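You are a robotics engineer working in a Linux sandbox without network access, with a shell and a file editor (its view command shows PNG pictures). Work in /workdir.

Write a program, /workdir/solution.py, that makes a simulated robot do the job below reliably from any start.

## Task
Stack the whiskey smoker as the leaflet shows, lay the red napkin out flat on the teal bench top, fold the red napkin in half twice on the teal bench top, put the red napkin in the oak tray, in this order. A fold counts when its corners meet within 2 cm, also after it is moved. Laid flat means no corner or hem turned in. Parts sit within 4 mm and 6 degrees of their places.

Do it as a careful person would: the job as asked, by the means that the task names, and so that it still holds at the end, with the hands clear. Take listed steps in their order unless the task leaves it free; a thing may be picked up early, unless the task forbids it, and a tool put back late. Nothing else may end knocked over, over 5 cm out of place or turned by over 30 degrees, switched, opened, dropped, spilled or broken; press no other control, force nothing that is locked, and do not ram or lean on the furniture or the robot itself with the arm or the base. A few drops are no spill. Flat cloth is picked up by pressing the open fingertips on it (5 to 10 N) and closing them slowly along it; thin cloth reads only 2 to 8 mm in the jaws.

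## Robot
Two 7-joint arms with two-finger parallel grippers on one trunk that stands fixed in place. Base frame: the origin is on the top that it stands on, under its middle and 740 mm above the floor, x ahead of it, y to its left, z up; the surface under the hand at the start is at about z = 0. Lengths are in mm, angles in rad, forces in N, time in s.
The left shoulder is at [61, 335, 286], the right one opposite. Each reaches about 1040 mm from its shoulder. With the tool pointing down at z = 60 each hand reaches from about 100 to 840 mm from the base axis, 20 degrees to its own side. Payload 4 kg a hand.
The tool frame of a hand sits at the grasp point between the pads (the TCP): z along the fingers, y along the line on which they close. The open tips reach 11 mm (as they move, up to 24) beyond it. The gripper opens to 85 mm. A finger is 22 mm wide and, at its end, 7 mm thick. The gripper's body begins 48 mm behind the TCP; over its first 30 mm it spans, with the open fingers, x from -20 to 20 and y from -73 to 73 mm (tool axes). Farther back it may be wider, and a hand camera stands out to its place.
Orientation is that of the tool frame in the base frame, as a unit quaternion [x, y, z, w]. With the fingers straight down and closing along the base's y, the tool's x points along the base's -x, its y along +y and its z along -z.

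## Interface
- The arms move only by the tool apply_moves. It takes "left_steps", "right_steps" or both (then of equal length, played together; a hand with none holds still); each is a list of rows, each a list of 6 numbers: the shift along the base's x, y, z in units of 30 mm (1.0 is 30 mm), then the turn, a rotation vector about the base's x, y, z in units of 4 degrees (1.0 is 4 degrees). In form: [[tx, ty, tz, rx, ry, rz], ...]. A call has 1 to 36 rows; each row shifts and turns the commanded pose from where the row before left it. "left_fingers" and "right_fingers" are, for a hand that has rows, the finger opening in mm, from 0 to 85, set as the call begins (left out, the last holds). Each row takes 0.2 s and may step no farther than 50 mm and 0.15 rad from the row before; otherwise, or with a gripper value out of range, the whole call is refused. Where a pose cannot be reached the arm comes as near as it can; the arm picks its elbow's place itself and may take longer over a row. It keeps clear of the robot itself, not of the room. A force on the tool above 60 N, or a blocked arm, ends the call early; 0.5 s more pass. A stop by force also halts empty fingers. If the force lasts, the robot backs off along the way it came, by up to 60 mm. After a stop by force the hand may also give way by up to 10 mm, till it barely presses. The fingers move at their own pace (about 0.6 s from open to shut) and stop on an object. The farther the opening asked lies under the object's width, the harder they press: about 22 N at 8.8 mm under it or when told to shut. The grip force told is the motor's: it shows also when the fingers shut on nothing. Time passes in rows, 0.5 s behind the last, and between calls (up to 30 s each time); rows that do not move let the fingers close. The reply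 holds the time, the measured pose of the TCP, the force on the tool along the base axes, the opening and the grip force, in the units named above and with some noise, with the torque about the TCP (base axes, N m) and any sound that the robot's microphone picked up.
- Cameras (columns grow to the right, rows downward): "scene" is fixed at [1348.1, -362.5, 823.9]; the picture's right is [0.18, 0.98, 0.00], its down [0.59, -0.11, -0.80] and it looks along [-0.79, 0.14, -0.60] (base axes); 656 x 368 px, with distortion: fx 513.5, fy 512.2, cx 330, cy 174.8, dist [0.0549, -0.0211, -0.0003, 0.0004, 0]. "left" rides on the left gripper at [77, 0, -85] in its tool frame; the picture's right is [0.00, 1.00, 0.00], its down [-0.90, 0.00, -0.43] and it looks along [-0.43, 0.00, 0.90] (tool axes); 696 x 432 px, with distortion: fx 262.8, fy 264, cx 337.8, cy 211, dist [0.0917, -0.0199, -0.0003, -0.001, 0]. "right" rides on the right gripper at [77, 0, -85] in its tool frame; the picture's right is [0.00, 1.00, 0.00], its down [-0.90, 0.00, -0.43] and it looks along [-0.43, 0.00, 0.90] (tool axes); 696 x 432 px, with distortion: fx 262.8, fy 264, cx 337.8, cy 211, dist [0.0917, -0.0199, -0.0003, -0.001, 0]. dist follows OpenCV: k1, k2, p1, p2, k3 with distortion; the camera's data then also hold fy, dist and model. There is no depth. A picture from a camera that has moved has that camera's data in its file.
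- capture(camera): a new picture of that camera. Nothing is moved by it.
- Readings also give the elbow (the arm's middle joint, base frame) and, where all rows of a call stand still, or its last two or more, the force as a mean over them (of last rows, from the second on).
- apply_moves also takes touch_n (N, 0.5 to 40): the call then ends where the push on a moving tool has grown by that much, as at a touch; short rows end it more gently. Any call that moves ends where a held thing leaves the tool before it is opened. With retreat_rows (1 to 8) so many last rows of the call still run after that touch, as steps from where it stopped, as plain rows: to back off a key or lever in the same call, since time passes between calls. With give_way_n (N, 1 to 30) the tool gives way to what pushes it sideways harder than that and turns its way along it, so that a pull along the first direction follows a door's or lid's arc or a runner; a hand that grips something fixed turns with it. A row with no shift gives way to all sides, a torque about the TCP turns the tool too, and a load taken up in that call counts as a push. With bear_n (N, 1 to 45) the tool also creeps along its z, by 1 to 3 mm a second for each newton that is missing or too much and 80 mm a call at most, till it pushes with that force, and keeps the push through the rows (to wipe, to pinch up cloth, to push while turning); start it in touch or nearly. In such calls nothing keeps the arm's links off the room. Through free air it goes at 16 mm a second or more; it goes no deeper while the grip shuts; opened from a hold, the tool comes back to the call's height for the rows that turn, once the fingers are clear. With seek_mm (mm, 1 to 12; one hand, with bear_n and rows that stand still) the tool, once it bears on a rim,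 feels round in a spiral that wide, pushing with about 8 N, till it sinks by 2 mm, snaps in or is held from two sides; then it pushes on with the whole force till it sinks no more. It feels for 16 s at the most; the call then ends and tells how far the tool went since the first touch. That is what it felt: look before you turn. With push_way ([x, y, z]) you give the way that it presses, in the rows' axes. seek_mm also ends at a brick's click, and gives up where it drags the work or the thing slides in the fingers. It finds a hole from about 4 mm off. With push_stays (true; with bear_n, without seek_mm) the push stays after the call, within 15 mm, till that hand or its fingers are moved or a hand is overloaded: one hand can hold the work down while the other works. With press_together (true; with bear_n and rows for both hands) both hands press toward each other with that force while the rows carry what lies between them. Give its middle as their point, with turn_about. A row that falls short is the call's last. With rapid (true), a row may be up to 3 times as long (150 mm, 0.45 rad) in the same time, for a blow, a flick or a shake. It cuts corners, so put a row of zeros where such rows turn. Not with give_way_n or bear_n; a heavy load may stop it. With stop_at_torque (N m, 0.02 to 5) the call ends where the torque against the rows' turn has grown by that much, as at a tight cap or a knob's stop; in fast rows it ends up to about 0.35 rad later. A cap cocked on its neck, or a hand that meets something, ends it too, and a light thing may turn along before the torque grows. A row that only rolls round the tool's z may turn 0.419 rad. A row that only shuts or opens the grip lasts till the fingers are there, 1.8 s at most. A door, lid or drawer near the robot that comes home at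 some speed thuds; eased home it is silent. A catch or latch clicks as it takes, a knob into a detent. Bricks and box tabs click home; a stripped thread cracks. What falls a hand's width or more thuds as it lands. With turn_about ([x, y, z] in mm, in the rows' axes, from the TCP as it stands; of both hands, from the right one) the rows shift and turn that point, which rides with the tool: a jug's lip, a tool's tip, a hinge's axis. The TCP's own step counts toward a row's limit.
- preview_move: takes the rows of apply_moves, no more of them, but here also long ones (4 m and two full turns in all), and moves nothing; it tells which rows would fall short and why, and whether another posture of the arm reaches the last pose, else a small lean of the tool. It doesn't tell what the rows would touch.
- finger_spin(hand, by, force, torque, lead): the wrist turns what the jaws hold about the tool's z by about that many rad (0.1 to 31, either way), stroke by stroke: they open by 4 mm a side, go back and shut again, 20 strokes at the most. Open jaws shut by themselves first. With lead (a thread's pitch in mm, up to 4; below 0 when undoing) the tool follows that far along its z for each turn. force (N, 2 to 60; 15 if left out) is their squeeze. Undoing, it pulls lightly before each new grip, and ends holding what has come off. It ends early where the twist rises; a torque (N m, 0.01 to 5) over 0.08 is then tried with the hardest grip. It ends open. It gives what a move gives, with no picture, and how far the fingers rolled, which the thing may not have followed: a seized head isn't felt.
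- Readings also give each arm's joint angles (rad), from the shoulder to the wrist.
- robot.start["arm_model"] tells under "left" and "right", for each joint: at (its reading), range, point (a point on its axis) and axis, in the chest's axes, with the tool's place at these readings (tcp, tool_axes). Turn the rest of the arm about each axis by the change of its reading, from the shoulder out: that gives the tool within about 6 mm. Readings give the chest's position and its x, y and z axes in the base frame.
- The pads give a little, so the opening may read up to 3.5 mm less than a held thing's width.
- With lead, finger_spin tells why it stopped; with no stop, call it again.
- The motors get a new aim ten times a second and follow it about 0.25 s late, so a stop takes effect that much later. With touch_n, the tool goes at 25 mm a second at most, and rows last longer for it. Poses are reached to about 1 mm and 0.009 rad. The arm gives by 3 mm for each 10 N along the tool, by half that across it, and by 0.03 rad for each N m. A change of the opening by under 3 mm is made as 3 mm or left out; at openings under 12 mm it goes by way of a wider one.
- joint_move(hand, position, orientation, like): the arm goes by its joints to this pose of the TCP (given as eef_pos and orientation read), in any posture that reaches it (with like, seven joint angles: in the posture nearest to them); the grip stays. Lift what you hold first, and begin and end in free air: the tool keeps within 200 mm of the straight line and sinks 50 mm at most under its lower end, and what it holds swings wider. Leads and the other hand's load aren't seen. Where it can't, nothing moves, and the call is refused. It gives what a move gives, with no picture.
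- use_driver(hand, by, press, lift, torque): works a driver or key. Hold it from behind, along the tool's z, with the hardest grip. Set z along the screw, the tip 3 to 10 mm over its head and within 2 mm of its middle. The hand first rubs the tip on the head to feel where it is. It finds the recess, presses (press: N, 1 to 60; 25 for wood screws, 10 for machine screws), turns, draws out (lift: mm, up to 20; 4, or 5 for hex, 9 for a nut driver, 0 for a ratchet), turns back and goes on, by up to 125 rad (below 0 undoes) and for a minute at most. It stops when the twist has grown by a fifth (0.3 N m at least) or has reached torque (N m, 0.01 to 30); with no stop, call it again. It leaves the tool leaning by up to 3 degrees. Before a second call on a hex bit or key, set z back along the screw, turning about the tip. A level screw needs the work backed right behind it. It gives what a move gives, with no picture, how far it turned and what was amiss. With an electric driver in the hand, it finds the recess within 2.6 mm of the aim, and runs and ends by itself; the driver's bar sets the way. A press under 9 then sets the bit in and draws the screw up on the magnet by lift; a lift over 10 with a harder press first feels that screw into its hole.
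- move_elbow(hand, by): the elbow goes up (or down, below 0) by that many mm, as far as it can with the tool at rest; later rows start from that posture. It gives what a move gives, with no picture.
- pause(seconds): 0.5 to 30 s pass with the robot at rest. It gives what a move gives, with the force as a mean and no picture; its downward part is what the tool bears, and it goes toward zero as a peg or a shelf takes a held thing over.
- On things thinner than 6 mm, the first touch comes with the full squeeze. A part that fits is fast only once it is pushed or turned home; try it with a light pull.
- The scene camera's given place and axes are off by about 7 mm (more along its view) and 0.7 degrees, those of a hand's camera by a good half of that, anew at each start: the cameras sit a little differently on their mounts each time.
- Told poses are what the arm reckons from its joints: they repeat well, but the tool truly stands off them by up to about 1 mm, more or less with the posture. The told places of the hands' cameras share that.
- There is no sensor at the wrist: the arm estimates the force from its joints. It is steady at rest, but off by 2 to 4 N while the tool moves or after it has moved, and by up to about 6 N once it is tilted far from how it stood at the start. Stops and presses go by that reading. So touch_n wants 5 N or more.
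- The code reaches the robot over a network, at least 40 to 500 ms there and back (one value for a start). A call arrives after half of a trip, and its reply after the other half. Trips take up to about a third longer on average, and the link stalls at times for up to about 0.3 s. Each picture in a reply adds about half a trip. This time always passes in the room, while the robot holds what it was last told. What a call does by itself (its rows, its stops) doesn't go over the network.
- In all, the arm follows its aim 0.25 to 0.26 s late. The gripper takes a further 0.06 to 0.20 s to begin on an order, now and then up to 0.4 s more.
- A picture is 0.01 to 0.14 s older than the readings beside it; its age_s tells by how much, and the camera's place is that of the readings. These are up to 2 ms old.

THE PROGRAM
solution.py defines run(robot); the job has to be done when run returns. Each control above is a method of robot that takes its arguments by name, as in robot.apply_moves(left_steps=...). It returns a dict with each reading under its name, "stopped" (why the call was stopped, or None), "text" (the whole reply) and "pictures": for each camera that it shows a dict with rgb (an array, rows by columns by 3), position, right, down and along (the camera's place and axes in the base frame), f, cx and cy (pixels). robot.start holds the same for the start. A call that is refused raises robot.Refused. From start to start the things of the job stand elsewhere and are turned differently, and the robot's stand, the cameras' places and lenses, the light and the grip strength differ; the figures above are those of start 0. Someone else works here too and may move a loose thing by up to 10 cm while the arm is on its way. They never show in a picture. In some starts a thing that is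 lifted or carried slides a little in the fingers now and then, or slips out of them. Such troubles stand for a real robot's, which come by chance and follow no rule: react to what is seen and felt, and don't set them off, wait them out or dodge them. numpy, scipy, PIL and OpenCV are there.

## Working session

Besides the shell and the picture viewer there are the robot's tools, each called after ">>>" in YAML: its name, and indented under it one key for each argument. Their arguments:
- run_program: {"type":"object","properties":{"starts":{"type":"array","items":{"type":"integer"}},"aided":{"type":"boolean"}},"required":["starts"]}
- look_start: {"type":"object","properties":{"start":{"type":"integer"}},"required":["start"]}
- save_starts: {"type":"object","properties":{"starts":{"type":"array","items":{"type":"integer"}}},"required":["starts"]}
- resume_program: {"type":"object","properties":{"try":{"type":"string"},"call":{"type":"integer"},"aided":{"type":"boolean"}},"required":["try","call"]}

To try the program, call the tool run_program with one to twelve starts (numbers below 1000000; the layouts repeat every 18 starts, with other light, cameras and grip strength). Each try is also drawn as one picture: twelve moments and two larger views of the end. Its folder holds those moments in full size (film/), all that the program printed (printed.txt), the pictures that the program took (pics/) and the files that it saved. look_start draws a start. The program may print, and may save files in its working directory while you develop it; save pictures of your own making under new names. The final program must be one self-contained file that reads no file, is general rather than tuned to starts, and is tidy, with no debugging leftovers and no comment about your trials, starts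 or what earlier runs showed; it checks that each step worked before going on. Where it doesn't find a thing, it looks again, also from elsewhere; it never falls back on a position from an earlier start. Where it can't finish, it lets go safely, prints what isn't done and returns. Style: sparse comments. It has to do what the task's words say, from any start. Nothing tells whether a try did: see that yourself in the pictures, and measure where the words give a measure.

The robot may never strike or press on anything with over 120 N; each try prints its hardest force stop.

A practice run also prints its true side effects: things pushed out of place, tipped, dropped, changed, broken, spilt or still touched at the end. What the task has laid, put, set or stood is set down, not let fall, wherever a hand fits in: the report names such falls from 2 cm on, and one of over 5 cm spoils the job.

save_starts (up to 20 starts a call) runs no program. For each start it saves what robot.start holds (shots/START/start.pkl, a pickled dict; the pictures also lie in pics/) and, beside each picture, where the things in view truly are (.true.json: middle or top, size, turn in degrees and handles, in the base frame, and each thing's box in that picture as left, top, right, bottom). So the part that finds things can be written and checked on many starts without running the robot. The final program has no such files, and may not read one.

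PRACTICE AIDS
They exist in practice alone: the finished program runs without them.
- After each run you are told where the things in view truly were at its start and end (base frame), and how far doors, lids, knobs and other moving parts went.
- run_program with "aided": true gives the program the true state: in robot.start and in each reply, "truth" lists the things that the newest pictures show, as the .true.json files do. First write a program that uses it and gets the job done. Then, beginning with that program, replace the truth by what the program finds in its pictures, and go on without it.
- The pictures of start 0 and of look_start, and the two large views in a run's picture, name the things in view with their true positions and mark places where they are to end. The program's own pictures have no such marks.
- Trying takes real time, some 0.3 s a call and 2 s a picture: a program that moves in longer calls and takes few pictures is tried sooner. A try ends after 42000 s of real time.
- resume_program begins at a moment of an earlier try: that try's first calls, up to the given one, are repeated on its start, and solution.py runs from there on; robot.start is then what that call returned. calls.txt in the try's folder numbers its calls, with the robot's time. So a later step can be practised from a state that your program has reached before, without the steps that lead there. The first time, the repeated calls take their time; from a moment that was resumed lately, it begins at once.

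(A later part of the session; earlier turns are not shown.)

```bash
cd /workdir; cat src/f_napkin.py
```

```text
# depth is the inner finger's distance from the tip. A roll sets the outer finger on the bench,
# where it pushes up the tips of all layers.
Bite = namedtuple('Bite', 'opening depth roll')
BITES = {1: Bite(45, 30, 0), 2: Bite(48, 36, 5), 4: Bite(54, 42, 7)}
TIPS = tip_reach(0)


class Napkin:
    """Finding, pinching and letting go of the napkin."""
    PARKED = {'left': Pose(265, 70, 300, 90), 'right': Pose(-230, -60, 330, 135)}

    def __init__(self, arms, bench):
        self.arms, self.bench = arms, bench

    def holds(self, hand):
        return 0.6 < self.arms.width(hand) < 14

    def overview(self):
        """Looks at the whole napkin from above, with both hands empty."""
        arms, centre = self.arms, np.zeros(2)
        for attempt in range(5):
            pose = Pose(np.clip(centre[0], -250, 90), np.clip(centre[1], -150, 130) - 60, 430 + 15 * attempt, 180, 10)
            arms.travel(200, dict(left=85, right=85), left=self.PARKED['left'], right=pose)
            for hand in HANDS if attempt == 0 else ():
                arms.raise_elbow(hand)
            cloth = Cloth(arms.look('right'), self.bench, centre)
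            if cloth.whole:
                break
            centre = cloth.middle if cloth.area > 600 else 200 * way(90 + 120 * attempt)
        if cloth.area < 5000:
            raise Failed('the napkin was not found')
        return cloth

    def usable(self, corner):
        """Whether both fingers find the bench top, or both the tray's floor, at a corner."""
        bench, fingers = self.bench, corner.place + np.outer((-16, 8, 34), corner.inward)
        return bench.is_tray(fingers, -34).all() or (not bench.is_tray(fingers, 20).any() and fingers[:, 1].max() < bench.front)

    def grip_at(self, corner, heading, bite=BITES[1]):
        place = corner.place + corner.inward * (bite.depth - bite.opening / 2 - 0.4 * bite.roll)
        floor = (TRAY_FLOOR + 3) * self.bench.is_tray(place)
        return Pose(*place, floor + tip_reach(bite.opening) + 4 + 0.5 * bite.roll, heading, 0,
                    bite.roll * np.sign(way(heading + 90) @ corner.inward))

    def headings(self, corners, wished):
        """For each hand the heading that shuts along its corner's diagonal and leaves room for both, and its cost."""
        arms, options = self.arms, []
        for hand, corner in corners.items():
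            options.append([])
            for i, heading in enumerate(heading_of(corner.inward) + np.array([90, 270, 65, 115, 245, 295])):
                if arms.can_head(hand, corner.place, heading, 22):
                    pose = self.grip_at(corner, heading)
                    twist = np.clip((abs(wrap(heading - wished)) - 70) / 10, 0, 4) + abs(wrap(heading - wished)) / 500
                    options[-1].append((pose, (i > 1) + twist + max(6 - self.bench.room(pose, 45), 0)))

        def cost(choice):
            poses = dict(zip(corners, (pose for pose, _ in choice)))
            apart = cdist(*(self.bench.hand_points(poses.get(hand, self.PARKED[hand]), 45) for hand in HANDS)).min()
            return sum(own for _, own in choice) + 0.5 * max(45 - apart, 0)

        best = min(product(*options), key=cost)
        return {hand: pose.heading for hand, (pose, _) in zip(corners, best)}, cost(best)

    def pinch(self, hand, corner, heading, bite=BITES[1]):
        """From just above a corner, looks at it once more and pinches it. Returns the corner as it was found."""
        arms = self.arms
        for attempt in range(3):
            cloth = Cloth(arms.look(hand), self.bench, corner.place, 120)
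            near = [c for c in cloth.corners if norm(c.place - corner.place) < 35 and c.inward @ corner.inward > 0.5]
            if near:
                found = min(near, key=lambda c: norm(c.place - corner.place) + 3 * min(c.flaw, 5))
                if found.flaw > 2.5 > corner.flaw:
                    found = found._replace(inward=corner.inward)
                heading -= np.clip(np.degrees(np.arcsin(cross(corner.inward, found.inward))), -15, 15)
                corner = found
            elif cloth.grid.read(cloth.mask, corner.place + 18 * corner.inward) < 0.5:
                return None
            if not self.usable(corner._replace(place=corner.place + 4 * corner.inward)):
                return None
            pose = self.grip_at(corner._replace(place=corner.place + 4 * attempt * corner.inward), heading, bite)
            arms.move(**{hand: [pose._replace(z=pose.z + 25), pose]}, speed=30)
            arms.rest([hand], 2, bear_n=8)
            # The hand follows the outer finger, so that the inner one stays put and the napkin does not slide.
            rise = TIPS - tip_reach(bite.opening) - bite.opening / 2 * np.sin(np.radians(bite.roll))
            follow = arms.row(*corner.inward * bite.opening / 4, rise / 2)
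            arms.play({hand: [follow, follow, arms.row(0, 0, 1)]}, {hand: 4})
            arms.play({hand: [arms.row(0, 0, 1), arms.row(0, 0, 0)]}, {hand: 0})
            if self.holds(hand):
                return corner
            arms.move(**{hand: [arms.raised(hand, 50), pose._replace(z=95)]})
            arms.rest([hand], 1, bite.opening)
        return None

    def take(self, corners, headings):
        """Pinches these corners, one hand after the other."""
        self.arms.travel(190, {hand: BITES[1].opening for hand in corners},
                         **{hand: self.grip_at(c, headings[hand])._replace(z=95) for hand, c in corners.items()})
        return all(self.pinch(hand, corner, headings[hand]) is not None for hand, corner in corners.items())

    def release(self, hands):
        arms = self.arms
        arms.rest(hands, 1, 32)
        arms.move(**{hand: arms.raised(hand, 110) for hand in hands}, speed=30)

    def iron(self, strokes, stations, floor):
        """Shut fingers pass through stations of (distance along the stroke, height of their tips over the floor)."""
        arms = self.arms
        arms.glide({hand: [Pose(*(start[:2] + outward * along), floor + height + TIPS, *start[3:]) for along, height in stations]
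                    for hand, (start, outward) in strokes.items()}, 14, {hand: 0 for hand in strokes})
        arms.move(**{hand: arms.raised(hand, 110) for hand in strokes})

    def release_tips(self, outwards, depth=30, floor=0):
        """Lets go of pinched tips and presses out the hump that the pinch has left in them."""
        arms = self.arms
        strokes = {hand: (arms.pose(hand), outward) for hand, outward in outwards.items()}
        arms.rest(outwards, 1, 32)
        arms.glide({hand: [start._replace(z=floor + 62)] for hand, (start, _) in strokes.items()})
        hump, tip = 0.31 * depth, 0.62 * depth
        self.iron(strokes, [(-12, 37), (-12, 36), (-12, 15), (hump, 15), (hump, -2), (hump, -2.5), (hump, 9), (tip, 9),
                            (tip, -2), (tip, -2.5), (tip, 9)], floor)

    def lay_down(self):
        """Lowers whatever the hands still hold onto the bench."""
        arms = self.arms
        held = [hand for hand in HANDS if self.holds(hand)]
        if held:
            paths = {}
            for hand in held:
                pose = arms.pose(hand)
                u = -MIRROR[hand] * (120 if len(held) == 2 else 60)
                if pose.z > 60:
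                    paths[hand] = [pose._replace(z=max(pose.z, 150)), Pose(u, 20, max(pose.z, 150), 90), Pose(u, -100, 45, 90)]
            if paths:
                arms.move(**{hand: paths.get(hand, arms.pose(hand) if hand in held else self.PARKED[hand]) for hand in HANDS})
            self.release(held)

    def recover(self):
        for hand in HANDS:
            self.arms.glide({hand: [self.arms.raised(hand, 120)]}, 20)
            self.arms.raise_elbow(hand)
        self.lay_down()


class Spreader(Napkin):
    def best_pair(self, cloth, whim):
        """The two corners most likely to be neighbours, with the headings that will not twist them."""
        corners = [c for c in cloth.corners if self.usable(c)]
        pairs = [(cloth.pair_doubt(a, b) + whim * np.random.normal(), a, b)
                 for a, b in permutations(corners, 2) if norm(a.place - b.place) > 140]
        best, best_cost = None, 24
        for doubt, a, b in sorted(pairs, key=lambda pair: pair[0])[:12]:
            right, left = sorted((a, b), key=lambda c: c.place @ (1, 0.6))
            pair, line = {'left': left, 'right': right}, heading_of(left.place - right.place)
            if all(230 < norm(c.place - self.arms.shoulder(hand)) < 760 for hand, c in pair.items()):
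                headings, cost = self.headings(pair, line)
                cost += doubt + abs(line - 90) / 60 - (a.place + b.place)[1] / 600
                if cost < best_cost:
                    best, best_cost = (pair, headings), cost
        return best

    def trail(self, cloth):
        """Picks the napkin up anywhere and draws it out across the bench."""
        arms, bench, grid = self.arms, self.bench, cloth.grid
        hand = 'left' if cloth.middle[0] > -60 else 'right'
        reach = norm(grid.uv - arms.shoulder(hand))
        free = (bench.is_top(grid.uv, 45) | bench.is_tray(grid.uv, -60)) & (reach > 240) & (reach < 740)
        inside = grid.uv[free & grid.grow(cloth.mask, -12)]
        if not len(inside):
            raise Failed('no part of the napkin is within reach')
        holds = [c for c in cloth.corners if self.usable(c) and 240 < norm(c.place - arms.shoulder(hand)) < 740]
        holds += [Corner(0, inside[np.random.randint(len(inside))], way(0), 9) for _ in range(3)]
        hold = min(holds, key=lambda c: self.headings({hand: c}, 135)[1] + min(c.flaw, 6) + 4 * np.random.random())
        other = HANDS[hand == 'left']
        arms.travel(200, **{other: self.PARKED[other]})
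        if self.take({hand: hold}, self.headings({hand: hold}, 135)[0]):
            up = arms.pose(hand)._replace(u=cloth.middle[0], v=cloth.middle[1], z=330)
            arms.move(**{hand: [up, Pose(-80, 90, 430, 135), Pose(-80, 90, 340, 135), Pose(100, -110, 45, 135)]}, speed=30)

    def hang(self):
        """Lifts the held corners and swings them abreast, keeping their distance."""
        arms = self.arms
        starts = {hand: arms.pose(hand) for hand in HANDS}
        left, right = (np.array(starts[hand][:2]) for hand in HANDS)
        half, paths = norm(left - right) / 2, {hand: [] for hand in HANDS}
        for hand, k in product(HANDS, np.linspace(0, 1, 5)):
            end = arms.unwound(hand, Pose(-MIRROR[hand] * half, 60, 390, 90))
            middle = (1 - k) * (left + right) / 2 + k * np.array([0, 60])
            place = middle - MIRROR[hand] * half * way((1 - k) * heading_of(left - right) + k * 90)
            paths[hand].append(Pose(*place, 100 + 290 * k, (1 - k) * starts[hand].heading + k * end.heading))
        return arms.move(**paths)

    def spread(self, full_span):
        """Pulls the held napkin taut and draws it up over the bench's front edge."""
        arms, bench = self.arms, self.bench
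        if not self.hang():
            return
        if not full_span:
            arms.glide({hand: [Pose(-MIRROR[hand] * (HALF + 8), 60, 390, 90)] for hand in HANDS}, 5, touch_n=6)
        half = (arms.pose('left').u - arms.pose('right').u) / 2 + (2 if full_span else -4)
        end = max(-155 - np.clip(145 - half, 0, 30), np.interp(-half + np.arange(-45, 16, 10), *bench.back).max() + 28)
        paths = {}
        for hand in HANDS:
            u, sign = -MIRROR[hand] * half - 15, MIRROR[hand]
            turn = next((t for t in (45, 60, 75) if bench.room(Pose(u - 13 * sign, end - 13, TIPS, 90 + sign * t), 0) > 3), 90)
            paths[hand] = [Pose(u, bench.front + 50, 390, 90), Pose(u, bench.front + 50, 150, 90), Pose(u, bench.front - 20, 70, 90),
                           Pose(u, end + 20, 55, 90 + sign * turn), Pose(u, end, 34, 90 + sign * turn)]
        if all(map(self.holds, HANDS)) and arms.move(speed=40, **paths) and abs(half - 146) < 12:
            self.release_tips({hand: unit(np.array([-MIRROR[hand], -1.0])) for hand in HANDS})

    def smooth(self, corner):
        """Strokes a tip that stands up outward and presses it down."""
        hand = 'left' if corner.place[0] > 0 else 'right'
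        other = HANDS[hand == 'left']
        headings, cost = self.headings({hand: corner}, 135)
        if cost < 6:
            self.arms.travel(200, **{other: self.PARKED[other]})
            start = Pose(*corner.place, 95, headings[hand])
            self.arms.travel(190, {hand: 0}, **{hand: start})
            self.iron({hand: (start, -corner.inward)}, [(-corner.flaw - 24, 30), (-corner.flaw - 24, 5), (-7, 5), (-7, -2),
                                                        (-7, -2.5), (-7, 9)], 0)

    def lay_flat(self):
        """Returns the corners of the flat napkin."""
        best, idle, smoothed = 0, 0, False
        for _ in range(20):
            cloth = self.overview()
            corners = cloth.rectangle(SIDE, SIDE, 13)
            if corners and all(map(self.usable, corners)):
                blunt = [c for c in corners if c.flaw > 10.5]
                if not blunt:
                    return corners
                if not smoothed and max(c.flaw for c in blunt) < 28:
                    for corner in blunt:
                        self.smooth(corner)
                    smoothed = True
                    continue
            idle = 0 if cloth.area > min(1.05 * best, 0.95 * SIDE ** 2) else idle + 1
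            best, smoothed = max(best, cloth.area), False
            choice = self.best_pair(cloth, 0.8 * max(idle - 1, 0)) if idle < 5 else None
            if choice is None:
                best = 0
                self.trail(cloth)
            elif self.take(*choice):
                self.spread(abs(norm(choice[0]['left'].place - choice[0]['right'].place) - SIDE) < 10)
            self.lay_down()
        raise Failed('the napkin could not be laid flat')
```

```bash
cd /workdir; cat src/g_fold.py src/e_cloth.py
```

```text
# The end that lies toward is lifted till the napkin hangs, its lower half is laid out along the stations of lay
# (distance along toward, z), and the held end is brought back onto that half, which should end at end.
Fold = namedtuple('Fold', 'layers toward across middle turn lean lay end size')
FOLDS = (Fold(1, np.array([0., 1]), np.array([1., 0]), 0, 45, 0,
              ((120, 370), (232, 370), (232, 190), (172, 120), (-100, 120)), 145, (SIDE, HALF)),
         Fold(2, np.array([1., 0]), np.array([0., 1]), 40, 0, -6,
              ((60, 360), (165, 355), (145, 325), (-20, 170), (-85, 160)), 120, (HALF, HALF)))
DIAGONALS = {'left': 135, 'right': 45}


class Folder(Napkin):
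    def lift_layers(self, hand, corner, heading, layers):
        """Pinches a corner and makes sure that no layer stays behind on the bench."""
        arms = self.arms
        for extra in (0, 2, -1.5):
            bite = BITES[layers]._replace(roll=BITES[layers].roll + extra)
            corner = self.pinch(hand, corner, heading, bite)
            if corner is None:
                return False
            held = arms.pose(hand)._replace(roll=0)
            if not arms.move(**{hand: Pose(*(held[:2] + 32 * corner.inward), 85, held.heading)}, speed=25, within=8):
                return False
            strip = (corner.place + np.arange(10, 42, 2)[:, None, None] * corner.inward
                     + np.arange(-8, 9, 2)[:, None] * way(held.heading))
            cloth = Cloth(arms.look(hand), self.bench, corner.place, 120)
            complete = cloth.grid.read(cloth.mask, strip).mean() < 0.15
            if not arms.move(**{hand: held._replace(z=45 if complete else 34)}, speed=25):
                return False
            if complete:
                return True
            self.release_tips({hand: -corner.inward}, bite.depth, layers)
            arms.move(**{hand: self.grip_at(corner, heading, bite)._replace(z=95)}, fingers={hand: bite.opening})
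        return False

    def take_end(self, fold, corners):
        arms, bite = self.arms, BITES[fold.layers]
        ends = {hand: max(corners, key=lambda c: c.place @ (fold.toward - MIRROR[hand] * fold.across)) for hand in HANDS}
        ends = {hand: c._replace(place=c.place + c.inward * c.flaw, flaw=1) for hand, c in ends.items()}
        headings = {hand: DIAGONALS[hand] + wrap(2 * (heading_of(c.inward) + 90 - DIAGONALS[hand])) / 2
                    for hand, c in ends.items()}
        if not all(self.usable(c) and arms.can_head(hand, c.place, headings[hand], 20) for hand, c in ends.items()):
            return False
        above = {hand: self.grip_at(c, headings[hand], bite)._replace(z=95) for hand, c in ends.items()}
        arms.travel(190, {hand: bite.opening for hand in HANDS},
                    left=above['left'], right=above['right']._replace(pitch=2 * fold.lean))
        if fold.layers == 1:
            return all(self.pinch(hand, c, headings[hand]) is not None for hand, c in ends.items())
        return (self.lift_layers('left', ends['left'], headings['left'], fold.layers)
                and arms.move(left=arms.pose('left')._replace(pitch=2 * fold.lean), right=above['right'])
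                and self.pinch('right', ends['right'], headings['right'], bite) is not None)

    def lower_corner(self, hand, place, outward):
        cloth = Cloth(self.arms.look(hand), self.bench, place, 100)
        near = [c for c in cloth.corners if c.inward @ outward < -0.85 and norm(c.place - place) < 80]
        return max(near, key=lambda c: c.place @ outward, default=None)

    def fold(self, fold, corners):
        """Returns whether the held corners were set down on the lower ones."""
        arms, toward, across = self.arms, fold.toward, fold.across
        if not self.take_end(fold, corners):
            return False
        depth = BITES[fold.layers].depth
        left, right = (np.array(arms.pose(hand)[:2]) for hand in HANDS)
        half, start = norm(left - right) / 2 + 1, (left + right) / 2

        def carry(stations, speed):
            """Stations are (middle between the hands, direction from right to left, z, share of the turn)."""
            return arms.move(speed=speed, **{hand: [
                Pose(*(middle - MIRROR[hand] * half * line), z,
                     DIAGONALS[hand] + MIRROR[hand] * fold.turn * share + heading_of(line) - heading_of(across), fold.lean)
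                for middle, line, z, share in stations] for hand in HANDS})

        line = unit(left - right)
        if not carry([(start - 15 * toward, line, 70, 0), (start - 100 * toward, across, 260, 1)]
                     + [(s * toward + fold.middle * across, across, z, 1) for s, z in fold.lay], 35):
            return False
        inset = depth / np.sqrt(2)
        outwards = {hand: unit(toward - MIRROR[hand] * across) for hand in HANDS}
        targets = {hand: fold.end * toward + (fold.middle - MIRROR[hand] * (half + inset)) * across for hand in HANDS}

        def station(height, slack):
            """Where the hands let the cloth hang in a chain line that neither drags nor piles up."""
            line = unit(targets['left'] - targets['right'])
            lag = np.sqrt(height ** 2 + 50 * height) - 25 * np.arccosh(1 + height / 25)
            middle = (targets['left'] + targets['right']) / 2 - unit(toward - line * (toward @ line)) * (inset - 3 + lag + slack)
            return middle, line, height + TIPS, np.clip((height - 40) / 90, 0, 1)

        for look, (height, slack) in enumerate(((135, 30), (95, 12), (120, 10), (75, 10), (135, 45))):
            if not carry([station(height, slack)], 25):
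                return False
            found = {hand: self.lower_corner(hand, targets[hand], outwards[hand]) for hand in HANDS}
            for hand, other in permutations(HANDS):
                if found[hand]:
                    targets[hand] = found[hand].place
                elif found[other] and look == 0:
                    turn = heading_of(found[other].inward) - heading_of(-outwards[other])
                    targets[hand] = found[other].place + way(heading_of(-MIRROR[hand] * across) + turn) * (fold.size[0] - 6)
            if look and all(found.values()):
                break
        if not carry([station(height, 0) for height in (65, 35, 18, 9 + fold.layers)], 25):
            return False
        self.release_tips(outwards, depth, 2 * fold.layers - 1)
        return all(found.values())

    def stow(self, corners):
        """Carries the folded napkin by its four tips and trails it into the tray along a diagonal."""
        arms, bite = self.arms, BITES[4]
        self.look_at_tray()
        corner = max(corners, key=lambda c: c.place.sum())
        corner = corner._replace(place=corner.place + corner.inward * corner.flaw, flaw=1)
        heading = heading_of(corner.inward) - 90
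        arms.travel(190, {'left': bite.opening}, left=self.grip_at(corner, heading, bite)._replace(z=95), right=self.PARKED['right'])
        if not self.lift_layers('left', corner, heading, 4):
            return False
        held, centre = arms.pose('left'), self.bench.tray.mean(0)
        outward = unit(max(self.bench.tray, key=lambda p: p @ way(315)) - centre)
        path = [Pose(*(held[:2] + along * corner.inward), z, held.heading) for along, z in ((30, 90), (110, 220), (110, 270))]
        path += [Pose(*(centre + along * outward), z, heading_of(outward) + 90)
                 for along, z in ((-110, 270), (-105, 225), (0, 130), (60, 65), (80, 44))]
        if not arms.move(left=path, speed=25):
            return False
        self.release_tips({'left': outward}, bite.depth, TRAY_FLOOR + 3)
        return True

    def look_at_tray(self):
        arms, bench = self.arms, self.bench
        centre = bench.tray.mean(0)
        for shift, z in ((0, 330), (50, 400), (-30, 440)):
            arms.travel(200, {'left': 85}, left=Pose(centre[0] - 70, centre[1] + shift, z, 90, -5), right=self.PARKED['right'])
            view = arms.look('left')
            tray = find_tray(view, Grid(centre - 280, (centre[0] + 280, bench.front - 6), 2.0))
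            if tray is not None:
                bench.tray = tray
                return view
        raise Failed('the tray was not found')

    def in_tray(self):
        view = self.look_at_tray()
        cloth = Cloth(view, self.bench, self.bench.tray.mean(0), 200, TRAY_FLOOR + 4)
        return bool(cloth.rectangle(HALF, HALF, 25)) and all(
            cv2.pointPolygonTest(np.float32(self.bench.tray), p.tolist(), False) > 0 for p in cloth.points[::10])

    def run(self, corners):
        """From the flat napkin on. A step is tried again for as long as it leaves the napkin as it was."""
        size = (SIDE, SIDE)
        for fold in FOLDS + (None,):
            for _ in range(3):
                done = self.fold(fold, corners) if fold else self.stow(corners) and self.in_tray()
                if done and not fold:
                    return True
                self.lay_down()
                cloth = self.overview()
                corners = cloth.rectangle(*(fold.size if done else size), 15)
                if corners is None or max(c.flaw for c in corners) > 14:
                    return False
                if done:
                    size = fold.size
                    break
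            else:
                return False


def let_go(arms):
    """Lowers a hand that still holds something till it touches, opens it and lifts it clear."""
    for hand in HANDS:
        if arms.width(hand) > 0.6 and arms.state[hand + '_gripper_force'] > 5:
            arms.glide({hand: [arms.pose(hand)._replace(z=TIPS + 5)]}, 10, touch_n=8)
            arms.rest([hand], 2, min(arms.width(hand) + 25, 85))
        arms.glide({hand: [arms.raised(hand, 220)]}, 30)


def run(robot):
    np.random.seed(0)
    arms = Arms(robot)
    bench = Bench(arms)
    undone = ['stacking the smoker', 'laying out, folding and stowing the napkin']
    try:
        bench.survey()
        Stacker(arms, bench).run()
        undone.pop(0)
        spreader, folder = Spreader(arms, bench), Folder(arms, bench)
        for _ in range(8):
            try:
                if folder.run(spreader.lay_flat()):
                    print('done')
                    return
            except Blocked:
                spreader.recover()
        raise Failed('the folds did not come out right')
    except (Failed, robot.Refused) as error:
        let_go(arms)
        print(f"not done: {'; '.join(undone)} ({error})")


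# inward halves the corner; flaw is about 1 for a square, sharp corner between straight hems.
Corner = namedtuple('Corner', 'index place inward flaw')


class Cloth:
    """The napkin's outline as one picture shows it."""

    def __init__(self, view, bench, centre=(0, 0), span=300, z=1.0):
        self.view, self.grid = view, Grid(np.subtract(centre, span), np.add(centre, span), span / 300)
        grid = self.grid
        self.rgb, seen = view.colours(grid.uv, z)
        green = tints(self.rgb, seen)[0]
        seen[[0, -1]] = seen[:, [0, -1]] = False
        core = largest(grid.grow(grid.grow(seen & (green < -0.38), 3), -5))
        tinted = seen & (green < np.where(bench.is_top(grid.uv, 5), -0.22, -0.37))
        self.mask = ndimage.binary_fill_holes(largest(tinted & grid.grow(core, 14)))
        self.area = self.mask.sum() * grid.step ** 2
        self.corners, self.whole = [], False
        if self.area < 600:
            return
        self.middle = grid.uv[self.mask].mean(0)
        points = ndimage.gaussian_filter1d(grid.place(outline(self.mask)[::-1]), 1.5, axis=0, mode='wrap')
        run = np.r_[0, np.cumsum(norm(np.diff(points, axis=0)))]
        self.points = np.stack([np.interp(np.arange(0, run[-1]), run, c) for c in points.T], -1)
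        self.hidden = grid.read(grid.grow(~seen, 4), self.points) > 0
        self.whole = not self.hidden.any()
        self.hemmed = self.find_hems(green)
        before, after = self.points - np.roll(self.points, 16, 0), np.roll(self.points, -16, 0) - self.points
        turn = np.degrees(np.arctan2(cross(before, after), (before * after).sum(1)))
        peaks = (turn > 30) & (turn == ndimage.maximum_filter1d(turn, 31, mode='wrap'))
        self.corners = [self.corner(i) for i in np.nonzero(peaks)[0] if not self.part(self.hidden, i - 15, i + 15).any()]

    @staticmethod
    def part(values, first, last):
        return np.take(values, np.arange(first, last), 0, mode='wrap')

    def find_hems(self, green):
        """Which points of the outline lie on a hem, not on a fold: the first stripe runs one check inside a hem."""
        along = unit(np.roll(self.points, -8, 0) - np.roll(self.points, 8, 0))
        depths = np.arange(14, 49)
        across = self.grid.read(green, self.points[:, None] + depths[:, None] * (along @ [[0, 1], [-1, 0]])[:, None])
        across = ndimage.uniform_filter1d(across, 15, axis=0, mode='wrap')
        return (np.abs(depths[across.argmax(1)] - CHECK) < 4.5) & (across.max(1) > np.median(across, 1) + 0.04)

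    def hems(self, index, near, far):
        """Fits a line to the outline on either side: where they meet, their directions, and how rough they are."""
        tip, lines, rough = self.points[index], [], 0
        for first, last in ((-far, -near), (near, far)):
            points = self.part(self.points, index + first, index + last)
            middle = points.mean(0)
            along = np.linalg.svd(points - middle)[2][0]
            lines.append((middle, along * np.sign(along @ (middle - tip))))
            rough += np.std(cross(points - middle, along))
        (a, p), (b, q) = lines
        return (a + p * cross(b - a, q) / cross(p, q) if abs(p @ q) < 0.94 else tip), p, q, rough

    def corner(self, index):
        tip = self.points[index]
        meet, p, q, rough = self.hems(index, 8, 55)
        angle = np.degrees(np.arccos(np.clip(p @ q, -1, 1)))
        flaw = rough / 1.5 + abs(angle - 90) / 10 + max(norm(meet - tip) - 2, 0) / 3
        if flaw < 2.5:
            return Corner(index, meet + unit(p + q) * max(norm(meet - tip) - 2, 0), unit(p + q), flaw)
        return Corner(index, tip, unit(self.part(self.points, index - 30, index + 31).mean(0) - tip), flaw)

    def bow(self, a, b):
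        """How far the outline from corner a to corner b strays from a straight line."""
        points = self.part(self.points, a.index, a.index + (b.index - a.index) % len(self.points))
        trim = min(20, len(points) // 3)
        return np.abs(cross(points[trim:len(points) - trim] - a.place, unit(b.place - a.place))).max()

    def rectangle(self, long, short, slack):
        """If the outline is a rectangle of that size, its corners, each with the mm that its tip lacks as flaw."""
        if not self.whole:
            return None
        corners = []
        for index in np.sort(cdist(cv2.boxPoints(cv2.minAreaRect(np.float32(self.points))), self.points).argmin(1)):
            meet, p, q, _ = self.hems(index, 22, 85)
            corners.append(Corner(index, meet, unit(p + q), norm(self.points - meet).min()))
        sides = list(zip(corners, corners[1:] + corners[:1]))
        lengths = np.sort([norm(a.place - b.place) for a, b in sides])
        if np.abs(lengths - [short, short, long, long]).max() < slack and max(self.bow(a, b) for a, b in sides) < slack:
            return corners
        return None

    def doubt(self, corner):
        """From 0 for what is surely one of the napkin's own corners to 8."""
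        sides = [self.part(self.hemmed, corner.index + first, corner.index + first + 60) for first in (-72, 12)]
        return 0.6 * min(corner.flaw, 5) + 5 * (1 - np.mean(sides))

    def pair_doubt(self, a, b):
        """Low where the outline from corner a to corner b is one whole hem."""
        length, run = norm(a.place - b.place), (b.index - a.index) % len(self.points)
        whole = self.part(self.hemmed, a.index, a.index + run).mean() * (run < 1.15 * SIDE) * (length > SIDE - 35)
        return self.doubt(a) + self.doubt(b) - 4 * whole + max(SIDE - 15 - length, 0) / 50 + 6 * (length > SIDE + 40)
```

```bash
cd /workdir; python3 dev/S.py 037; cat dev/L.sh; cat dev/build.sh; cat dev/x12*.py; cat dev/x11*.py; ls dev; ls runs | tail -15
```

```text
037s100 S167#102 | L167 v28:31 v31:97 smooth v32:97 v35:100 F1 v42:50(7,11) F2 xfold v56:28(40) | L363 v57:28 !F#235 recover !F#240 end 401
037s103 S160#92 | L160 v27:31 v30:97 smooth v31:97 F1 v38:51(5,8) F2 xfold v39:51(328) F2 xfold v40:51(328) F2 xfold v41:51(328) | L288 v42:51 v45:60 v48:92 v51:100 F1 !slip#250 xfold v58:60(26,286) | L466 v59:60 v62:98 F1 v69:51(18,18) F2 xfold v70:51(330) F2 xfold v71:51(330) F2 xfold v72:51(330) | L579 v73:51 end 626
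037s104 S131#88 | L131 v25:31 v28:98 smooth v29:99 v30:99 F1 v37:52(9,13) F2 xfold v38:52(332) F2 xfold v39:52(332) F2 xfold v40:52(332) | L243 v41:52 !slip#180 v44:22 v48:43 v52:96 v55:99 smooth v56:99 v59:100 F1 v66:49(3,19) | L501 v67:49 v70:50 xtake v72:50 xtake v74:50 xtake v76:50 !slip#380 v79:28 trail end 624
037s107 S136#92 | L136 v27:31 v30:95 !slip#121 v33:98 F1 v40:49(26,38) | L258 v41:49 v44:50 v49:62 v52:97 smooth v53:97 !slip#257 !slip#265 v56:99 v57:99 !slip#285 v60:57 !slip#306 v63:22 trail v66:34 v69:43 v72:84 end 627
037s108 S141#90 | L141 v25:31 v28:97 smooth v29:97 F1 v36:52(10,12) F2 xfold v40:51(324) F2 xfold v41:51(324) F2 xfold v42:51(324) | L280 v43:51 v46:60 !slip#211 v50:100 F1 v58:48(10,18) | L425 v59:48 v63:50 v67:53 v70:98 F1 v77:48(10,18) | L608 v78:48 end 643
037s109 S198#105 | L198 v27:31 v30:98 smooth v31:98 v34:99 smooth v35:99 F1 v42:52(4,15) F2 v50:26(23) stow xlift xstow v58:26(33) stow xlift xstow v66:27(28) stow xlift xstow end 628
037s110 S146#89 | L146 v25:31 v28:97 v31:99 smooth v32:100 F1 v39:50(11,35) F2 v47:30(78) | L344 v48:30 !blk#226 recover | L389 v52:38 v55:80 v58:99 smooth smooth v59:99 !slip#301 v62:99 v65:98 F1 v72:51(3,7) F2 end 681
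037s112 S166#90 | L166 v25:31 v28:89 !slip#127 v31:65 v34:98 F1 v41:52(8,18) F2 xfold v55:28(50) | L419 v56:28 !blk#240 recover !blk#245 end 470
037s116 S152#88 | L152 v25:31 v28:92 v31:98 F1 v38:51(20,39) F2 v46:26(28) stow end 398
037s117 S140#88 | L140 v25:31 v28:93 v32:49 xtake v34:49 xtake v36:49 xtake v38:49 xtake v40:49 trail v42:37 v45:48 v48:52 v51:87 v54:96 v57:99 F1 v65:50(19,28) | L562 v66:50 v69:64 end 644
#!/bin/bash
# compact log: L.sh run [from] [to]
awk '!(/NAP/ && $0==last){print} /NAP/{last=$0}' /workdir/runs/$1*/log.txt | grep -v "^< \|truth_corners" | sed 's/ w\([0-9]\)\./ w\1:/g; s/\.[0-9]\([ )]\)/\1/g; s/ r-\?[01])/)/g; s/ p-\?[01]\([ )]\)/\1/g; s/, / /g; s/  look \(.\)[a-z]* v0*\([0-9]*\).*/ \1\2/; s/{.bear_n.: 8}/B/' | awk '/^ [lrs][0-9]+$/{printf "%s", $0; next}{print}' | sed -n "${2:-1},${3:-999}p" | cut -c1-200
#!/bin/bash
# build.sh xN [setup run] : dev build
cd /workdir; cat src/[a-z]_*.py dev/xlib.py dev/$1.py dev/hooks.py > solution.py
if [ -n "$2" ]; then python3 - $2 >> solution.py <<'P'
import sys, pickle, numpy as np
d = pickle.load(open(f'/workdir/runs/{sys.argv[1]}/setup.pkl', 'rb'))
def plain(x):
    if isinstance(x, dict): return {k: plain(v) for k, v in x.items()}
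    if isinstance(x, (tuple, list)): return [plain(v) for v in x]
    return np.asarray(x).tolist()
print('SETUP =', plain(d))
P
fi
python3 -m py_compile solution.py && echo built
_sr = Stacker.run
def _s(s):
    save_setup(s.arms, s.bench); _sr(s); save_setup(s.arms, s.bench); log('STACKED call', _count[0])
Stacker.run = _s
_ov = Napkin.overview
def _o(s):
    if s.arms.state['time'] > LIMIT: raise Failed('dev time limit')
    return _ov(s)
Napkin.overview = _o
LIMIT = 620
_rect = Cloth.rectangle
def _r(s, *a):
    k = _rect(s, *a); log('box', a, k and [(np.round(c.place).tolist(), round(c.flaw)) for c in k]); return k
Cloth.rectangle = _r
def run(robot):
    arms, bench = restore(robot); n = Folder(arms, bench); s = Spreader(arms, bench)
    k = n.overview().rectangle(SIDE, SIDE, 20); log('box', [(np.round(c.place), round(c.flaw)) for c in k])
    for c in k:
        if c.flaw > 7: s.smooth(c)
    k = n.overview().rectangle(SIDE, SIDE, 20); log('box', [(np.round(c.place), round(c.flaw)) for c in k])
    for f in FOLDS:
        log('fold', n.fold(f, k))
        for h in HANDS: arms.look(h)
        k = n.overview().rectangle(*f.size, 25); log('box', [(np.round(c.place), round(c.flaw)) for c in k])
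    log('stow', n.stow(k)); arms.look('left')
    arms.move(left=Pose(250, 40, 300, 90)); truth_corners(arms, 'left'); nap()
L.sh
M019.pkl
S.py
build.sh
e1.py
e10.py
e11.py
e12.py
e13.py
e14.py
e2.py
e3.py
e4.py
e5.py
e6.py
e7.py
e8.py
e9.py
hooks.py
lib0.py
m.py
mont.py
off.py
raw.py
room.py
show.py
src_old1
t1.py
t10.py
t11.py
t12.py
t13.py
t14.py
t15.py
t16.py
t17.py
t18.py
t19.py
t2.py
t20.py
t3.py
t4.py
t5.py
t6.py
t7.py
t8.py
t9.py
v.py
x1.py
x10.py
x11.py
x12.py
x2.py
x3.py
x4.py
x5.py
x6.py
x7.py
x8.py
x9.py
xlib.py
036_start103
036_start104
036_start105
036_start106
036_start107
037_start100
037_start103
037_start104
037_start107
037_start108
037_start109
037_start110
037_start112
037_start116
037_start117
```

```bash
cd /workdir; sed -n 1,140p src/d_stack.py; cat dev/off.py dev/show.py dev/raw.py
```

```text
def is_red(green, yellow):
    return (green < -0.3) & (yellow < 0.06 - 0.15 * green - 0.05)


def find_front_edge(views, frame):
    """The bench's long edge beyond the work, as a frame whose v = 0 lies on it."""
    grid = Grid((-1000, -200), (700, 1100), 3.0)
    teal, other = np.zeros((2,) + grid.shape, bool)
    for view in views:
        rgb, seen = view.colours(grid.uv, 0)
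        mask = is_teal(*tints(rgb, seen))
        teal |= seen & mask
        other |= seen & ~mask
    top = largest(grid.grow(grid.grow(teal, -9), 9))
    points = outline(top)
    corners = grid.place(cv2.approxPolyDP(cv2.convexHull(points), 4, True)[:, 0])
    points = grid.place(points[grid.grow(other & ~teal, 6)[points[:, 1], points[:, 0]]])
    middle, best = grid.uv[top].mean(0), np.zeros((0, 2))
    for a, b in zip(corners, np.roll(corners, 1, 0)):
        normal = unit(np.array([b[1] - a[1], a[0] - b[0]]))
        on_edge = points[np.abs((points - a) @ normal) < 12]
        if ((a - middle) @ normal) * (middle @ normal) > 0 and len(on_edge) > len(best):
            best = on_edge
    if len(best) < 100:
        return None
    line = cv2.fitLine(np.float32(best), cv2.DIST_HUBER, 0, 0.01, 0.01).ravel()
    normal = np.array([line[1], -line[0]]) * np.sign((line[2:] - middle) @ [line[1], -line[0]])
    return Frame(frame.to_base(at_height(line[2:] + 1.5 * normal, 0))[:2], frame.yaw + heading_of(normal))


def find_tray(view, grid):
    """Corners of the tray's rim."""
    rgb, seen = view.colours(grid.uv, TRAY_RIM)
    green, yellow = tints(rgb, seen)
    wood = seen & ~is_teal(green, yellow) & ~is_red(green, yellow) & (yellow > 0.0)
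    labels, count = ndimage.label(ndimage.binary_fill_holes(grid.grow(grid.grow(wood, -4), 4)))
    for i in 1 + np.nonzero(np.bincount(labels.ravel())[1:] * grid.step ** 2 > 0.6 * TRAY_SIDE ** 2)[0]:
        box = cv2.minAreaRect(np.float32(grid.uv[grid.grow(grid.grow(labels == i, -30), 30)]))
        if np.all(np.abs(np.array(box[1]) - TRAY_SIDE) < 20):
            return np.float64(cv2.boxPoints((box[0], (TRAY_SIDE, TRAY_SIDE), box[2])))
    return None


def hand_shape(opening):
    """Points on the outside of the gripper and its camera, in tool axes."""
    tip, half = tip_reach(opening), opening / 2
    points = [(x * a, y * b, z) for a in (-1, 0, 1) for b in (-1, 1) for x, y, z in (
        (11, half + 8, tip), (12, half + 15, tip - 36), (20, max(half + 31, 55), -30), (20, max(half + 31, 62), -70))]
    points += [(*d * 47, z) for d in way(np.arange(0, 360, 30)) for z in (-78, -140, -220)]
    points += [(x, y, z) for x in (60, 82, 105) for y in (-30, 0, 30) for z in (-66, -110)]
    return np.array(points, float)


class Bench:
    """What stands where."""

    def __init__(self, arms):
        self.arms = arms
        self.places, self.stacked = {}, [COASTER]
        self.front = self.tray = self.back = None

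    def hand_points(self, pose, opening):
        frame = self.arms.frame
        return pose[:3] + frame.rotation(pose).apply(hand_shape(opening)) @ frame.axes.T

    def room(self, pose, opening, skip=()):
        """The least gap between a hand at this pose and the parts and the leaflet."""
        points = self.hand_points(pose, opening)
        gap = np.min(points[:, 1] - np.interp(points[:, 0], *self.back) + 0.36 * points[:, 2])
        for part in PARTS:
            if part not in skip:
                stacked = part in self.stacked
                beside = norm(points[:, :2] - self.places[COASTER if stacked else part]) - part.radius
                gap = min(gap, np.maximum(beside, points[:, 2] - part.height - part.seat * stacked).min())
        return gap

    def is_tray(self, uv, margin=0):
        return np.all((uv > self.tray.min(0) - margin) & (uv < self.tray.max(0) + margin), -1)

    def is_top(self, uv, margin=0):
        """Whether these places are on the bench top, clear of the tray and the front edge."""
        return ~self.is_tray(uv, margin) & (uv[..., 1] < self.front - margin)

    def find_back(self, view):
        """For each u, how far forward the leaflet and other tall things stand."""
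        grid = Grid((-600, -500), (170, -60), 2.0)
        rgb, seen = view.colours(grid.uv, 0)
        green, yellow = tints(rgb, seen)
        taken = seen & ~is_teal(green, yellow) & ~grid.grow(largest(seen & is_red(green, yellow)), 14)
        for part, place in self.places.items():
            for z in (0, part.height / 2, part.height):
                taken &= norm(grid.uv - view.hit(view.project(at_height(place, z)), 0)) > part.radius + 10
        taken = grid.grow(largest(grid.grow(taken, -8)), 12) & taken
        reach = np.where(taken, grid.uv[..., 1], -500).max(0)
        self.back = grid.uv[0, :, 0], ndimage.maximum_filter1d(reach, 11)

    def survey(self):
        arms = self.arms
        arms.glide({hand: [arms.raised(hand, 380)] for hand in HANDS}, fingers=dict(left=85, right=85))
        arms.take_posture('left', Pose(80, 300, 400, 45))
        arms.take_posture('right', Pose(-290, 590, 400, 45))
        grid = Grid((-750, 150), (250, 950), 2.0)
        views, best = [], {}
        for pose in (Pose(-290, 590, 400, 45), Pose(-300, 520, 380, 45, 12), Pose(-400, 600, 380, 45, 5),
                     Pose(-200, 620, 360, 45), Pose(-300, 450, 380, 45, 12)):
            arms.move(right=pose)
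            views.append(arms.look('right'))
            for part in PARTS:
                place, score = spot_part(views[-1], part, grid)
                share = fit_part(views[-1], part, place, reach=10, scales=(0.96, 1, 1.04))[1]
                if score > 0.55 and share > 0.3 and score > best.get(part, 0):
                    self.places[part], best[part] = place, score
            if len(self.places) == len(PARTS) and len(views) > 1:
                break
        else:
            raise Failed('not found: ' + ', '.join(part.name for part in PARTS if part not in self.places))
        self.calibrate(views[0])
        views[1].remount(arms.mount['right'])
        self.settle_frame(views[0])
        views[1].frame = arms.frame
        self.find_back(views[1])

    def calibrate(self, overview):
        arms = self.arms
        views = [overview]
        for attempt in range(3):
            at = self.places[COASTER]
            for heading, z in ((70, 230), (70, 130), (170, 130), (260, 130)):
                arms.move(right=Pose(*at, z + 15 * attempt, arms.outward('right', at) + heading))
                views.append(arms.look('right'))
            mount, places, error = fit_mount(views, self.places)
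            if error < 0.45:
                break
            arms.travel(300, right=Pose(*at, 380, arms.outward('right', at) + 180))
            views = [arms.look('right')]
            for part in PARTS:
                self.places[part] = spot_part(views[0], part, Grid(self.places[part] - 200, self.places[part] + 200, 2.0))[0]
        else:
import sys, pickle, glob, time
sys.path.insert(0, '/workdir/dev')
for f in sorted(glob.glob('/workdir/src/[a-z]_*.py')): exec(open(f).read())
from m import montage
OLD = Frame((318, -177), 45)
def old_view(path, frame=OLD, mount=np.zeros(6)):
    d = pickle.load(open(path, 'rb')); h = list(d['pictures'])[0]
    return HandView(d['pictures'][h], frame, d[h + '_eef_pos'], Rotation.from_quat(d[h + '_orientation']), d[h + '_width'], mount) if h != 'scene' else View(d['pictures'][h], frame)
def rdir(run): return (glob.glob(f'/workdir/runs/{run}') or glob.glob(f'/workdir/runs/{run}_*'))[0]
def load(run, n):
    d = pickle.load(open(f'{rdir(run)}/v{n:03d}.pkl', 'rb')); p = d['picture']; p['rgb'] = cv2.imdecode(p['rgb'], 1)
    v = HandView(p, Frame(*d['frame']), d['tcp'], Rotation.from_quat(d['quat']), d['width'], d['mount']) if d['hand'] != 'scene' else View(p, Frame(*d['frame'])); v.truth = {t['name']: t for t in d['truth']}; v.hand = d['hand']
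    return v
def bgr(rgb): return np.uint8(np.clip(rgb[..., ::-1] - 6, 0, 255)).copy()
class _A: frame = Frame()
def fake_bench():
    b = Bench(_A); b.tray = np.array([[198, -148], [443, 97]]); b.front = 192; return b
NEW = Frame(OLD.to_base([15, 157, 0])[:2], 45)
def draw(cl, marks=True):
    im = bgr(cl.rgb); g = cl.grid; P = lambda p: tuple(np.int32((np.asarray(p) - g.low) / g.step).tolist())
    if cl.area >= 600 and marks:
        for p, h in zip(cl.points[::3], cl.hemmed[::3]): cv2.circle(im, P(p), 2 * int(h), (255, 255, 255), -1 if h else 1)
        for c in cl.corners:
            cv2.line(im, P(c.place), P(c.place + 20 * c.inward), (0, 255, 0) if c.flaw < 2.5 else (0, 255, 255), 2)
            cv2.putText(im, '%.1f' % c.flaw, P(c.place - 14 * c.inward), 0, 0.7, (0, 0, 0), 2)
    t = getattr(cl.view, 'truth', {}).get('red napkin')
    if t:
        for p in cl.view.frame.from_base(t['own_corners']): cv2.circle(im, P(p[:2]), 5, (255, 0, 0), 2)
    return im
"""show.py cols size kind run... : orthos of the cloth looks of runs. kind: o(verview) p(inch) t(ail) a(ll)"""
from off import *
import re
cols, size, kind = int(sys.argv[1]), int(sys.argv[2]), sys.argv[3]
ims, names, b = [], [], fake_bench()
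for spec in sys.argv[4:]:
    run, _, rng = spec.partition(':'); lo, hi = map(int, rng.split('-')) if rng else (0, 999)
    for line in open(rdir(run) + '/log.txt'):
        m = re.match(r'\s*look (\w+) v(\d+) (\w+)', line)
        if m and lo <= int(m[2]) <= hi and m[3] not in ('survey', 'calibrate', 'settle_frame', 'pick', 'measure_top', 'search') and (kind == 'a' or m[3][0] in kind):
            v = load(run, int(m[2])); tcp = v.frame.from_base(v.tcp)
            cl = Cloth(v, b, tcp[:2], 100) if tcp[2] < 150 else Cloth(v, b)
            ims.append(draw(cl)); names.append(run.replace('_start', 's') + ' ' + m[2])
montage(ims, cols, size, size, names); print(len(ims))
"""raw.py cols size run n... : crops around the fingertips (or the whole scene picture)"""
from off import *
cols, size, run = int(sys.argv[1]), int(sys.argv[2]), sys.argv[3]; ims = []; names = []
ns = sys.argv[4:] or [str(i + 1) for i in range(len(glob.glob(rdir(run) + '/v*.pkl')))]
for n in ns:
    v = load(run, int(n.rstrip('w')))
    if v.hand == 'scene': im = bgr(v.rgb)[20:330, 250:560]
    else:
        t = v.frame.from_base(v.tcp)
        if t[2] > 400: im = draw(Cloth(v, fake_bench(), (0, 0), 230))
        elif n[-1] == 'w' or t[2] > 130: im = bgr(v.rgb * 1.1)[:, 130:562]
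        else: im = bgr(v.rgb * 1.1)[90:350, 210:470]
    ims.append(im); names.append(n + v.hand[0])
montage(ims, cols, size, size, names); print(len(ims))
```

```bash
cd /workdir; cat dev/hooks.py dev/xlib.py; grep -n "box\|NAP" runs/037_start103/log.txt | head -30
```

```text
import pickle, time, traceback, sys, os
_log = open('log.txt', 'w', buffering=1)
def log(*a):
    print(*[np.round(x, 1).tolist() if isinstance(x, (np.ndarray, tuple)) else round(float(x), 2) if isinstance(x, (float, np.floating)) else x for x in a], file=_log)
_A = []
_count = [0]
class Counting:
    def __init__(s, r): s._r = r; s.start = r.start; s.Refused = r.Refused; s.truth = r.start.get('truth', [])
    def __getattr__(s, n):
        f = getattr(s._r, n)
        def g(**k):
            _count[0] += 1
            out = f(**k)
            if out.get('pictures'): s.truth = out.get('truth', [])
            if n != 'capture':
                a = _A[0] if _A else None
                if a is not None and n != 'preview_move':
                    keep = a.state; a.state = out
                    hs = [h for h in HANDS if h + '_steps' in k or k.get('hand') == h]
                    log(' #%d t%.0f' % (_count[0], out['time']), ' '.join('%s(%.1f %.1f %.1f h%.0f p%.0f r%.0f) w%.1f g%.0f Fz%.0f' % (h[0], *a.pose(h), out[h + '_width'], out[h + '_gripper_force'], out[h + '_ft_force'][2]) for h in hs), {x: k[x] for x in k if x in ('touch_n', 'bear_n', 'seek_mm')} or '', (out['stopped'] or '')[8:70])
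                    if n == 'move_elbow' or 'blocked' in (out['stopped'] or ''): log('   J', [np.round(out[h + '_joint angles'], 1).tolist() for h in (hs if n == 'move_elbow' else HANDS)], 'was', np.round(keep[hs[0] + '_joint angles'], 1).tolist())
                    if 'seek_mm' in k: log(out['text'][:400])
                    a.state = keep
            return out
        return g
_init = Arms.__init__
def _i(s, r): _init(s, r); _A.append(s)
Arms.__init__ = _i
_look = Arms.look
_n = [0]
def _l(s, hand):
    v = _look(s, hand); _n[0] += 1; v.index = _n[0]
    d = dict(v.picture); d['rgb'] = cv2.imencode('.png', d['rgb'])[1]
    pickle.dump(dict(picture=d, tcp=v.tcp, quat=v.rotation.as_quat(), width=s.width(hand), frame=(s.frame.origin[:2], s.frame.yaw), mount=s.mount[hand], truth=s.robot.truth, hand=hand), open('v%03d.pkl' % _n[0], 'wb'))
    log('  look', hand, 'v%03d' % _n[0], sys._getframe(1).f_code.co_name)
    return v
Arms.look = _l
def nap():
    a = _A[0]
    for t in a.robot.truth:
        if t['name'] == 'red napkin':
            c = a.frame.from_base(t['own_corners'])
            log('  NAP', np.round(c).astype(int).tolist(), 'open', t.get('lies_open'), 'top', t.get('top_z'))
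            return c
_ci = Cloth.__init__
def _c(s, view, *a, **k):
    _ci(s, view, *a, **k)
    log('  cloth v%03d area %.2f whole %d' % (getattr(view, 'index', 0), s.area / SIDE ** 2, s.whole), ' '.join('(%.0f %.0f f%.1f)' % (*c.place, c.flaw) for c in s.corners)); nap()
Cloth.__init__ = _c
def trace(cls, *names):
    for name in names:
        def make(f, name):
            def g(s, *a, **k):
                log('>', name, *[x.name if isinstance(x, Part) else x for x in a if not isinstance(x, (View, list, dict, Cloth, Corner, Fold))])
                r = f(s, *a, **k)
                if r is not None: log('<', name, r if isinstance(r, (np.ndarray, bool, str, float, int)) else '')
                return r
            return g
        setattr(cls, name, make(getattr(cls, name), name))
trace(Stacker, 'add', 'pick', 'search', 'measure_top', 'set_down', 'make_room')
trace(Napkin, 'overview', 'pinch', 'release')
trace(Spreader, 'trail', 'take', 'spread', 'recover', 'lay_down', 'lay_flat', 'smooth')
trace(Folder, 'lift_layers', 'fold', 'stow')
_fm = fit_mount
def fit_mount(*a, **k):
    r = _fm(*a, **k); log('mount', r[0], 'err', r[2]); return r
_run = run
def run(robot):
    try:
        _run(Counting(robot))
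    except Exception:
        log(traceback.format_exc()); print(traceback.format_exc()[-150:])
def save_setup(arms, bench):
    pickle.dump(dict(mount=arms.mount, frame=(arms.frame.origin[:2], arms.frame.yaw), places={p.name: v for p, v in bench.places.items()}, front=bench.front, tray=bench.tray, back=bench.back, stacked=len(bench.stacked)), open('setup.pkl', 'wb'))
def restore(robot):
    arms = Arms.__new__(Arms); _A.append(arms); S = SETUP
    arms.robot, arms.state, arms.frame = robot, robot.start, Frame(*S['frame'])
    arms.mount = {h: np.array(m) for h, m in S['mount'].items()}
    arms.shoulders = {'left': np.array([61, 335, 286.]), 'right': np.array([61, -335, 286.])}
    bench = Bench(arms); bench.places = {p: np.array(S['places'][p.name]) for p in PARTS}
    bench.front, bench.tray, bench.back = S['front'], np.array(S['tray']), np.array(S['back'])
    bench.stacked = list(PARTS[:S.get('stacked', 1)])
    save_setup(arms, bench)
    return arms, bench
def truth_corners(arms, hand='right'):
    v = arms.look(hand)
    for t in arms.robot.truth:
        if t['name'] == 'red napkin': return arms.frame.from_base(t['own_corners']), t

145:  NAP [[-81, -33, 1], [6, -106, 1], [128, 14, 1], [-37, 74, 1]] open 0.31 top 62.0
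147:box [332, 332, 13] None
153:  NAP [[-81, -33, 1], [6, -106, 1], [128, 14, 1], [-37, 74, 1]] open 0.31 top 62.0
162:  NAP [[-81, -33, 1], [7, -106, 1], [116, 3, 1], [-37, 74, 1]] open 0.3 top 62.0
185:  NAP [[-164, 124, 1], [167, 111, 1], [134, -210, 27], [-146, -179, 17]] open 0.97 top 27.0
187:box [332, 332, 13] [([158.0, -219.0], 10), ([170.0, 109.0], 1), ([-161.0, 122.0], 2), ([-167.0, -201.0], 14)]
201:  NAP [[-164, 124, 1], [167, 111, 1], [133, -209, 27], [-163, -204, 21]] open 0.97 top 27.0
203:box [332, 332, 13] [([158.0, -219.0], 9), ([170.0, 109.0], 1), ([-161.0, 122.0], 2), ([-169.0, -215.0], 5)]
210:  NAP [[-164, 124, 1], [167, 111, 1], [133, -209, 27], [-163, -204, 21]] open 0.97 top 27.0
219:  NAP [[-164, 124, 1], [146, 90, 2], [135, -209, 27], [-162, -203, 21]] open 0.97 top 27.0
229:  NAP [[-144, 4, 135], [144, 3, 136], [182, 150, 1], [-142, 168, 1]] open 0.55 top 146.0
232:  NAP [[-145, 3, 135], [144, 3, 135], [182, 150, 1], [-142, 168, 1]] open 0.55 top 145.0
236:  NAP [[-131, 77, 95], [159, 58, 94], [182, 150, 1], [-142, 168, 1]] open 0.51 top 104.0
239:  NAP [[-131, 77, 95], [159, 58, 94], [182, 150, 1], [-142, 168, 1]] open 0.51 top 104.0
254:  NAP [[-139, 166, 2], [179, 143, 2], [186, 148, 1], [-142, 171, 1]] open 0.51 top 7.0
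256:box [332, 168, 15] [([183.0, -19.0], 2), ([191.0, 147.0], 3), ([-140.0, 175.0], 6), ([-155.0, 8.0], 2)]
267:  NAP [[-139, 166, 2], [179, 143, 2], [186, 148, 1], [-142, 171, 1]] open 0.51 top 7.0
269:box [332, 168, 15] [([183.0, -19.0], 2), ([191.0, 146.0], 3), ([-140.0, 175.0], 5), ([-155.0, 8.0], 2)]
280:  NAP [[-139, 166, 2], [179, 143, 2], [186, 148, 1], [-142, 171, 1]] open 0.51 top 7.0
282:box [332, 168, 15] [([184.0, -18.0], 2), ([191.0, 147.0], 2), ([-140.0, 175.0], 5), ([-155.0, 8.0], 3)]
293:  NAP [[-139, 166, 2], [179, 143, 2], [186, 148, 1], [-142, 171, 1]] open 0.51 top 7.0
295:box [332, 168, 15] [([183.0, -19.0], 2), ([191.0, 147.0], 3), ([-140.0, 175.0], 6), ([-155.0, 8.0], 2)]
305:  NAP [[-139, 166, 2], [179, 143, 2], [186, 148, 1], [-142, 171, 1]] open 0.51 top 7.0
307:box [332, 332, 13] None
313:  NAP [[-139, 166, 2], [179, 143, 2], [186, 148, 1], [-142, 171, 1]] open 0.51 top 7.0
322:  NAP [[-138, 165, 2], [159, 127, 5], [161, 126, 2], [-141, 171, 1]] open 0.5 top 19.0
345:  NAP [[-175, -176, 4], [141, -182, 12], [136, -160, 7], [-28, 91, 1]] open 0.6 top 19.0
347:box [332, 332, 13] None
353:  NAP [[-175, -176, 4], [141, -182, 12], [136, -160, 7], [-28, 91, 1]] open 0.6 top 19.0
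362:  NAP [[-175, -176, 4], [141, -182, 12], [136, -158, 5], [-33, 65, 0]] open 0.6 top 20.0
```

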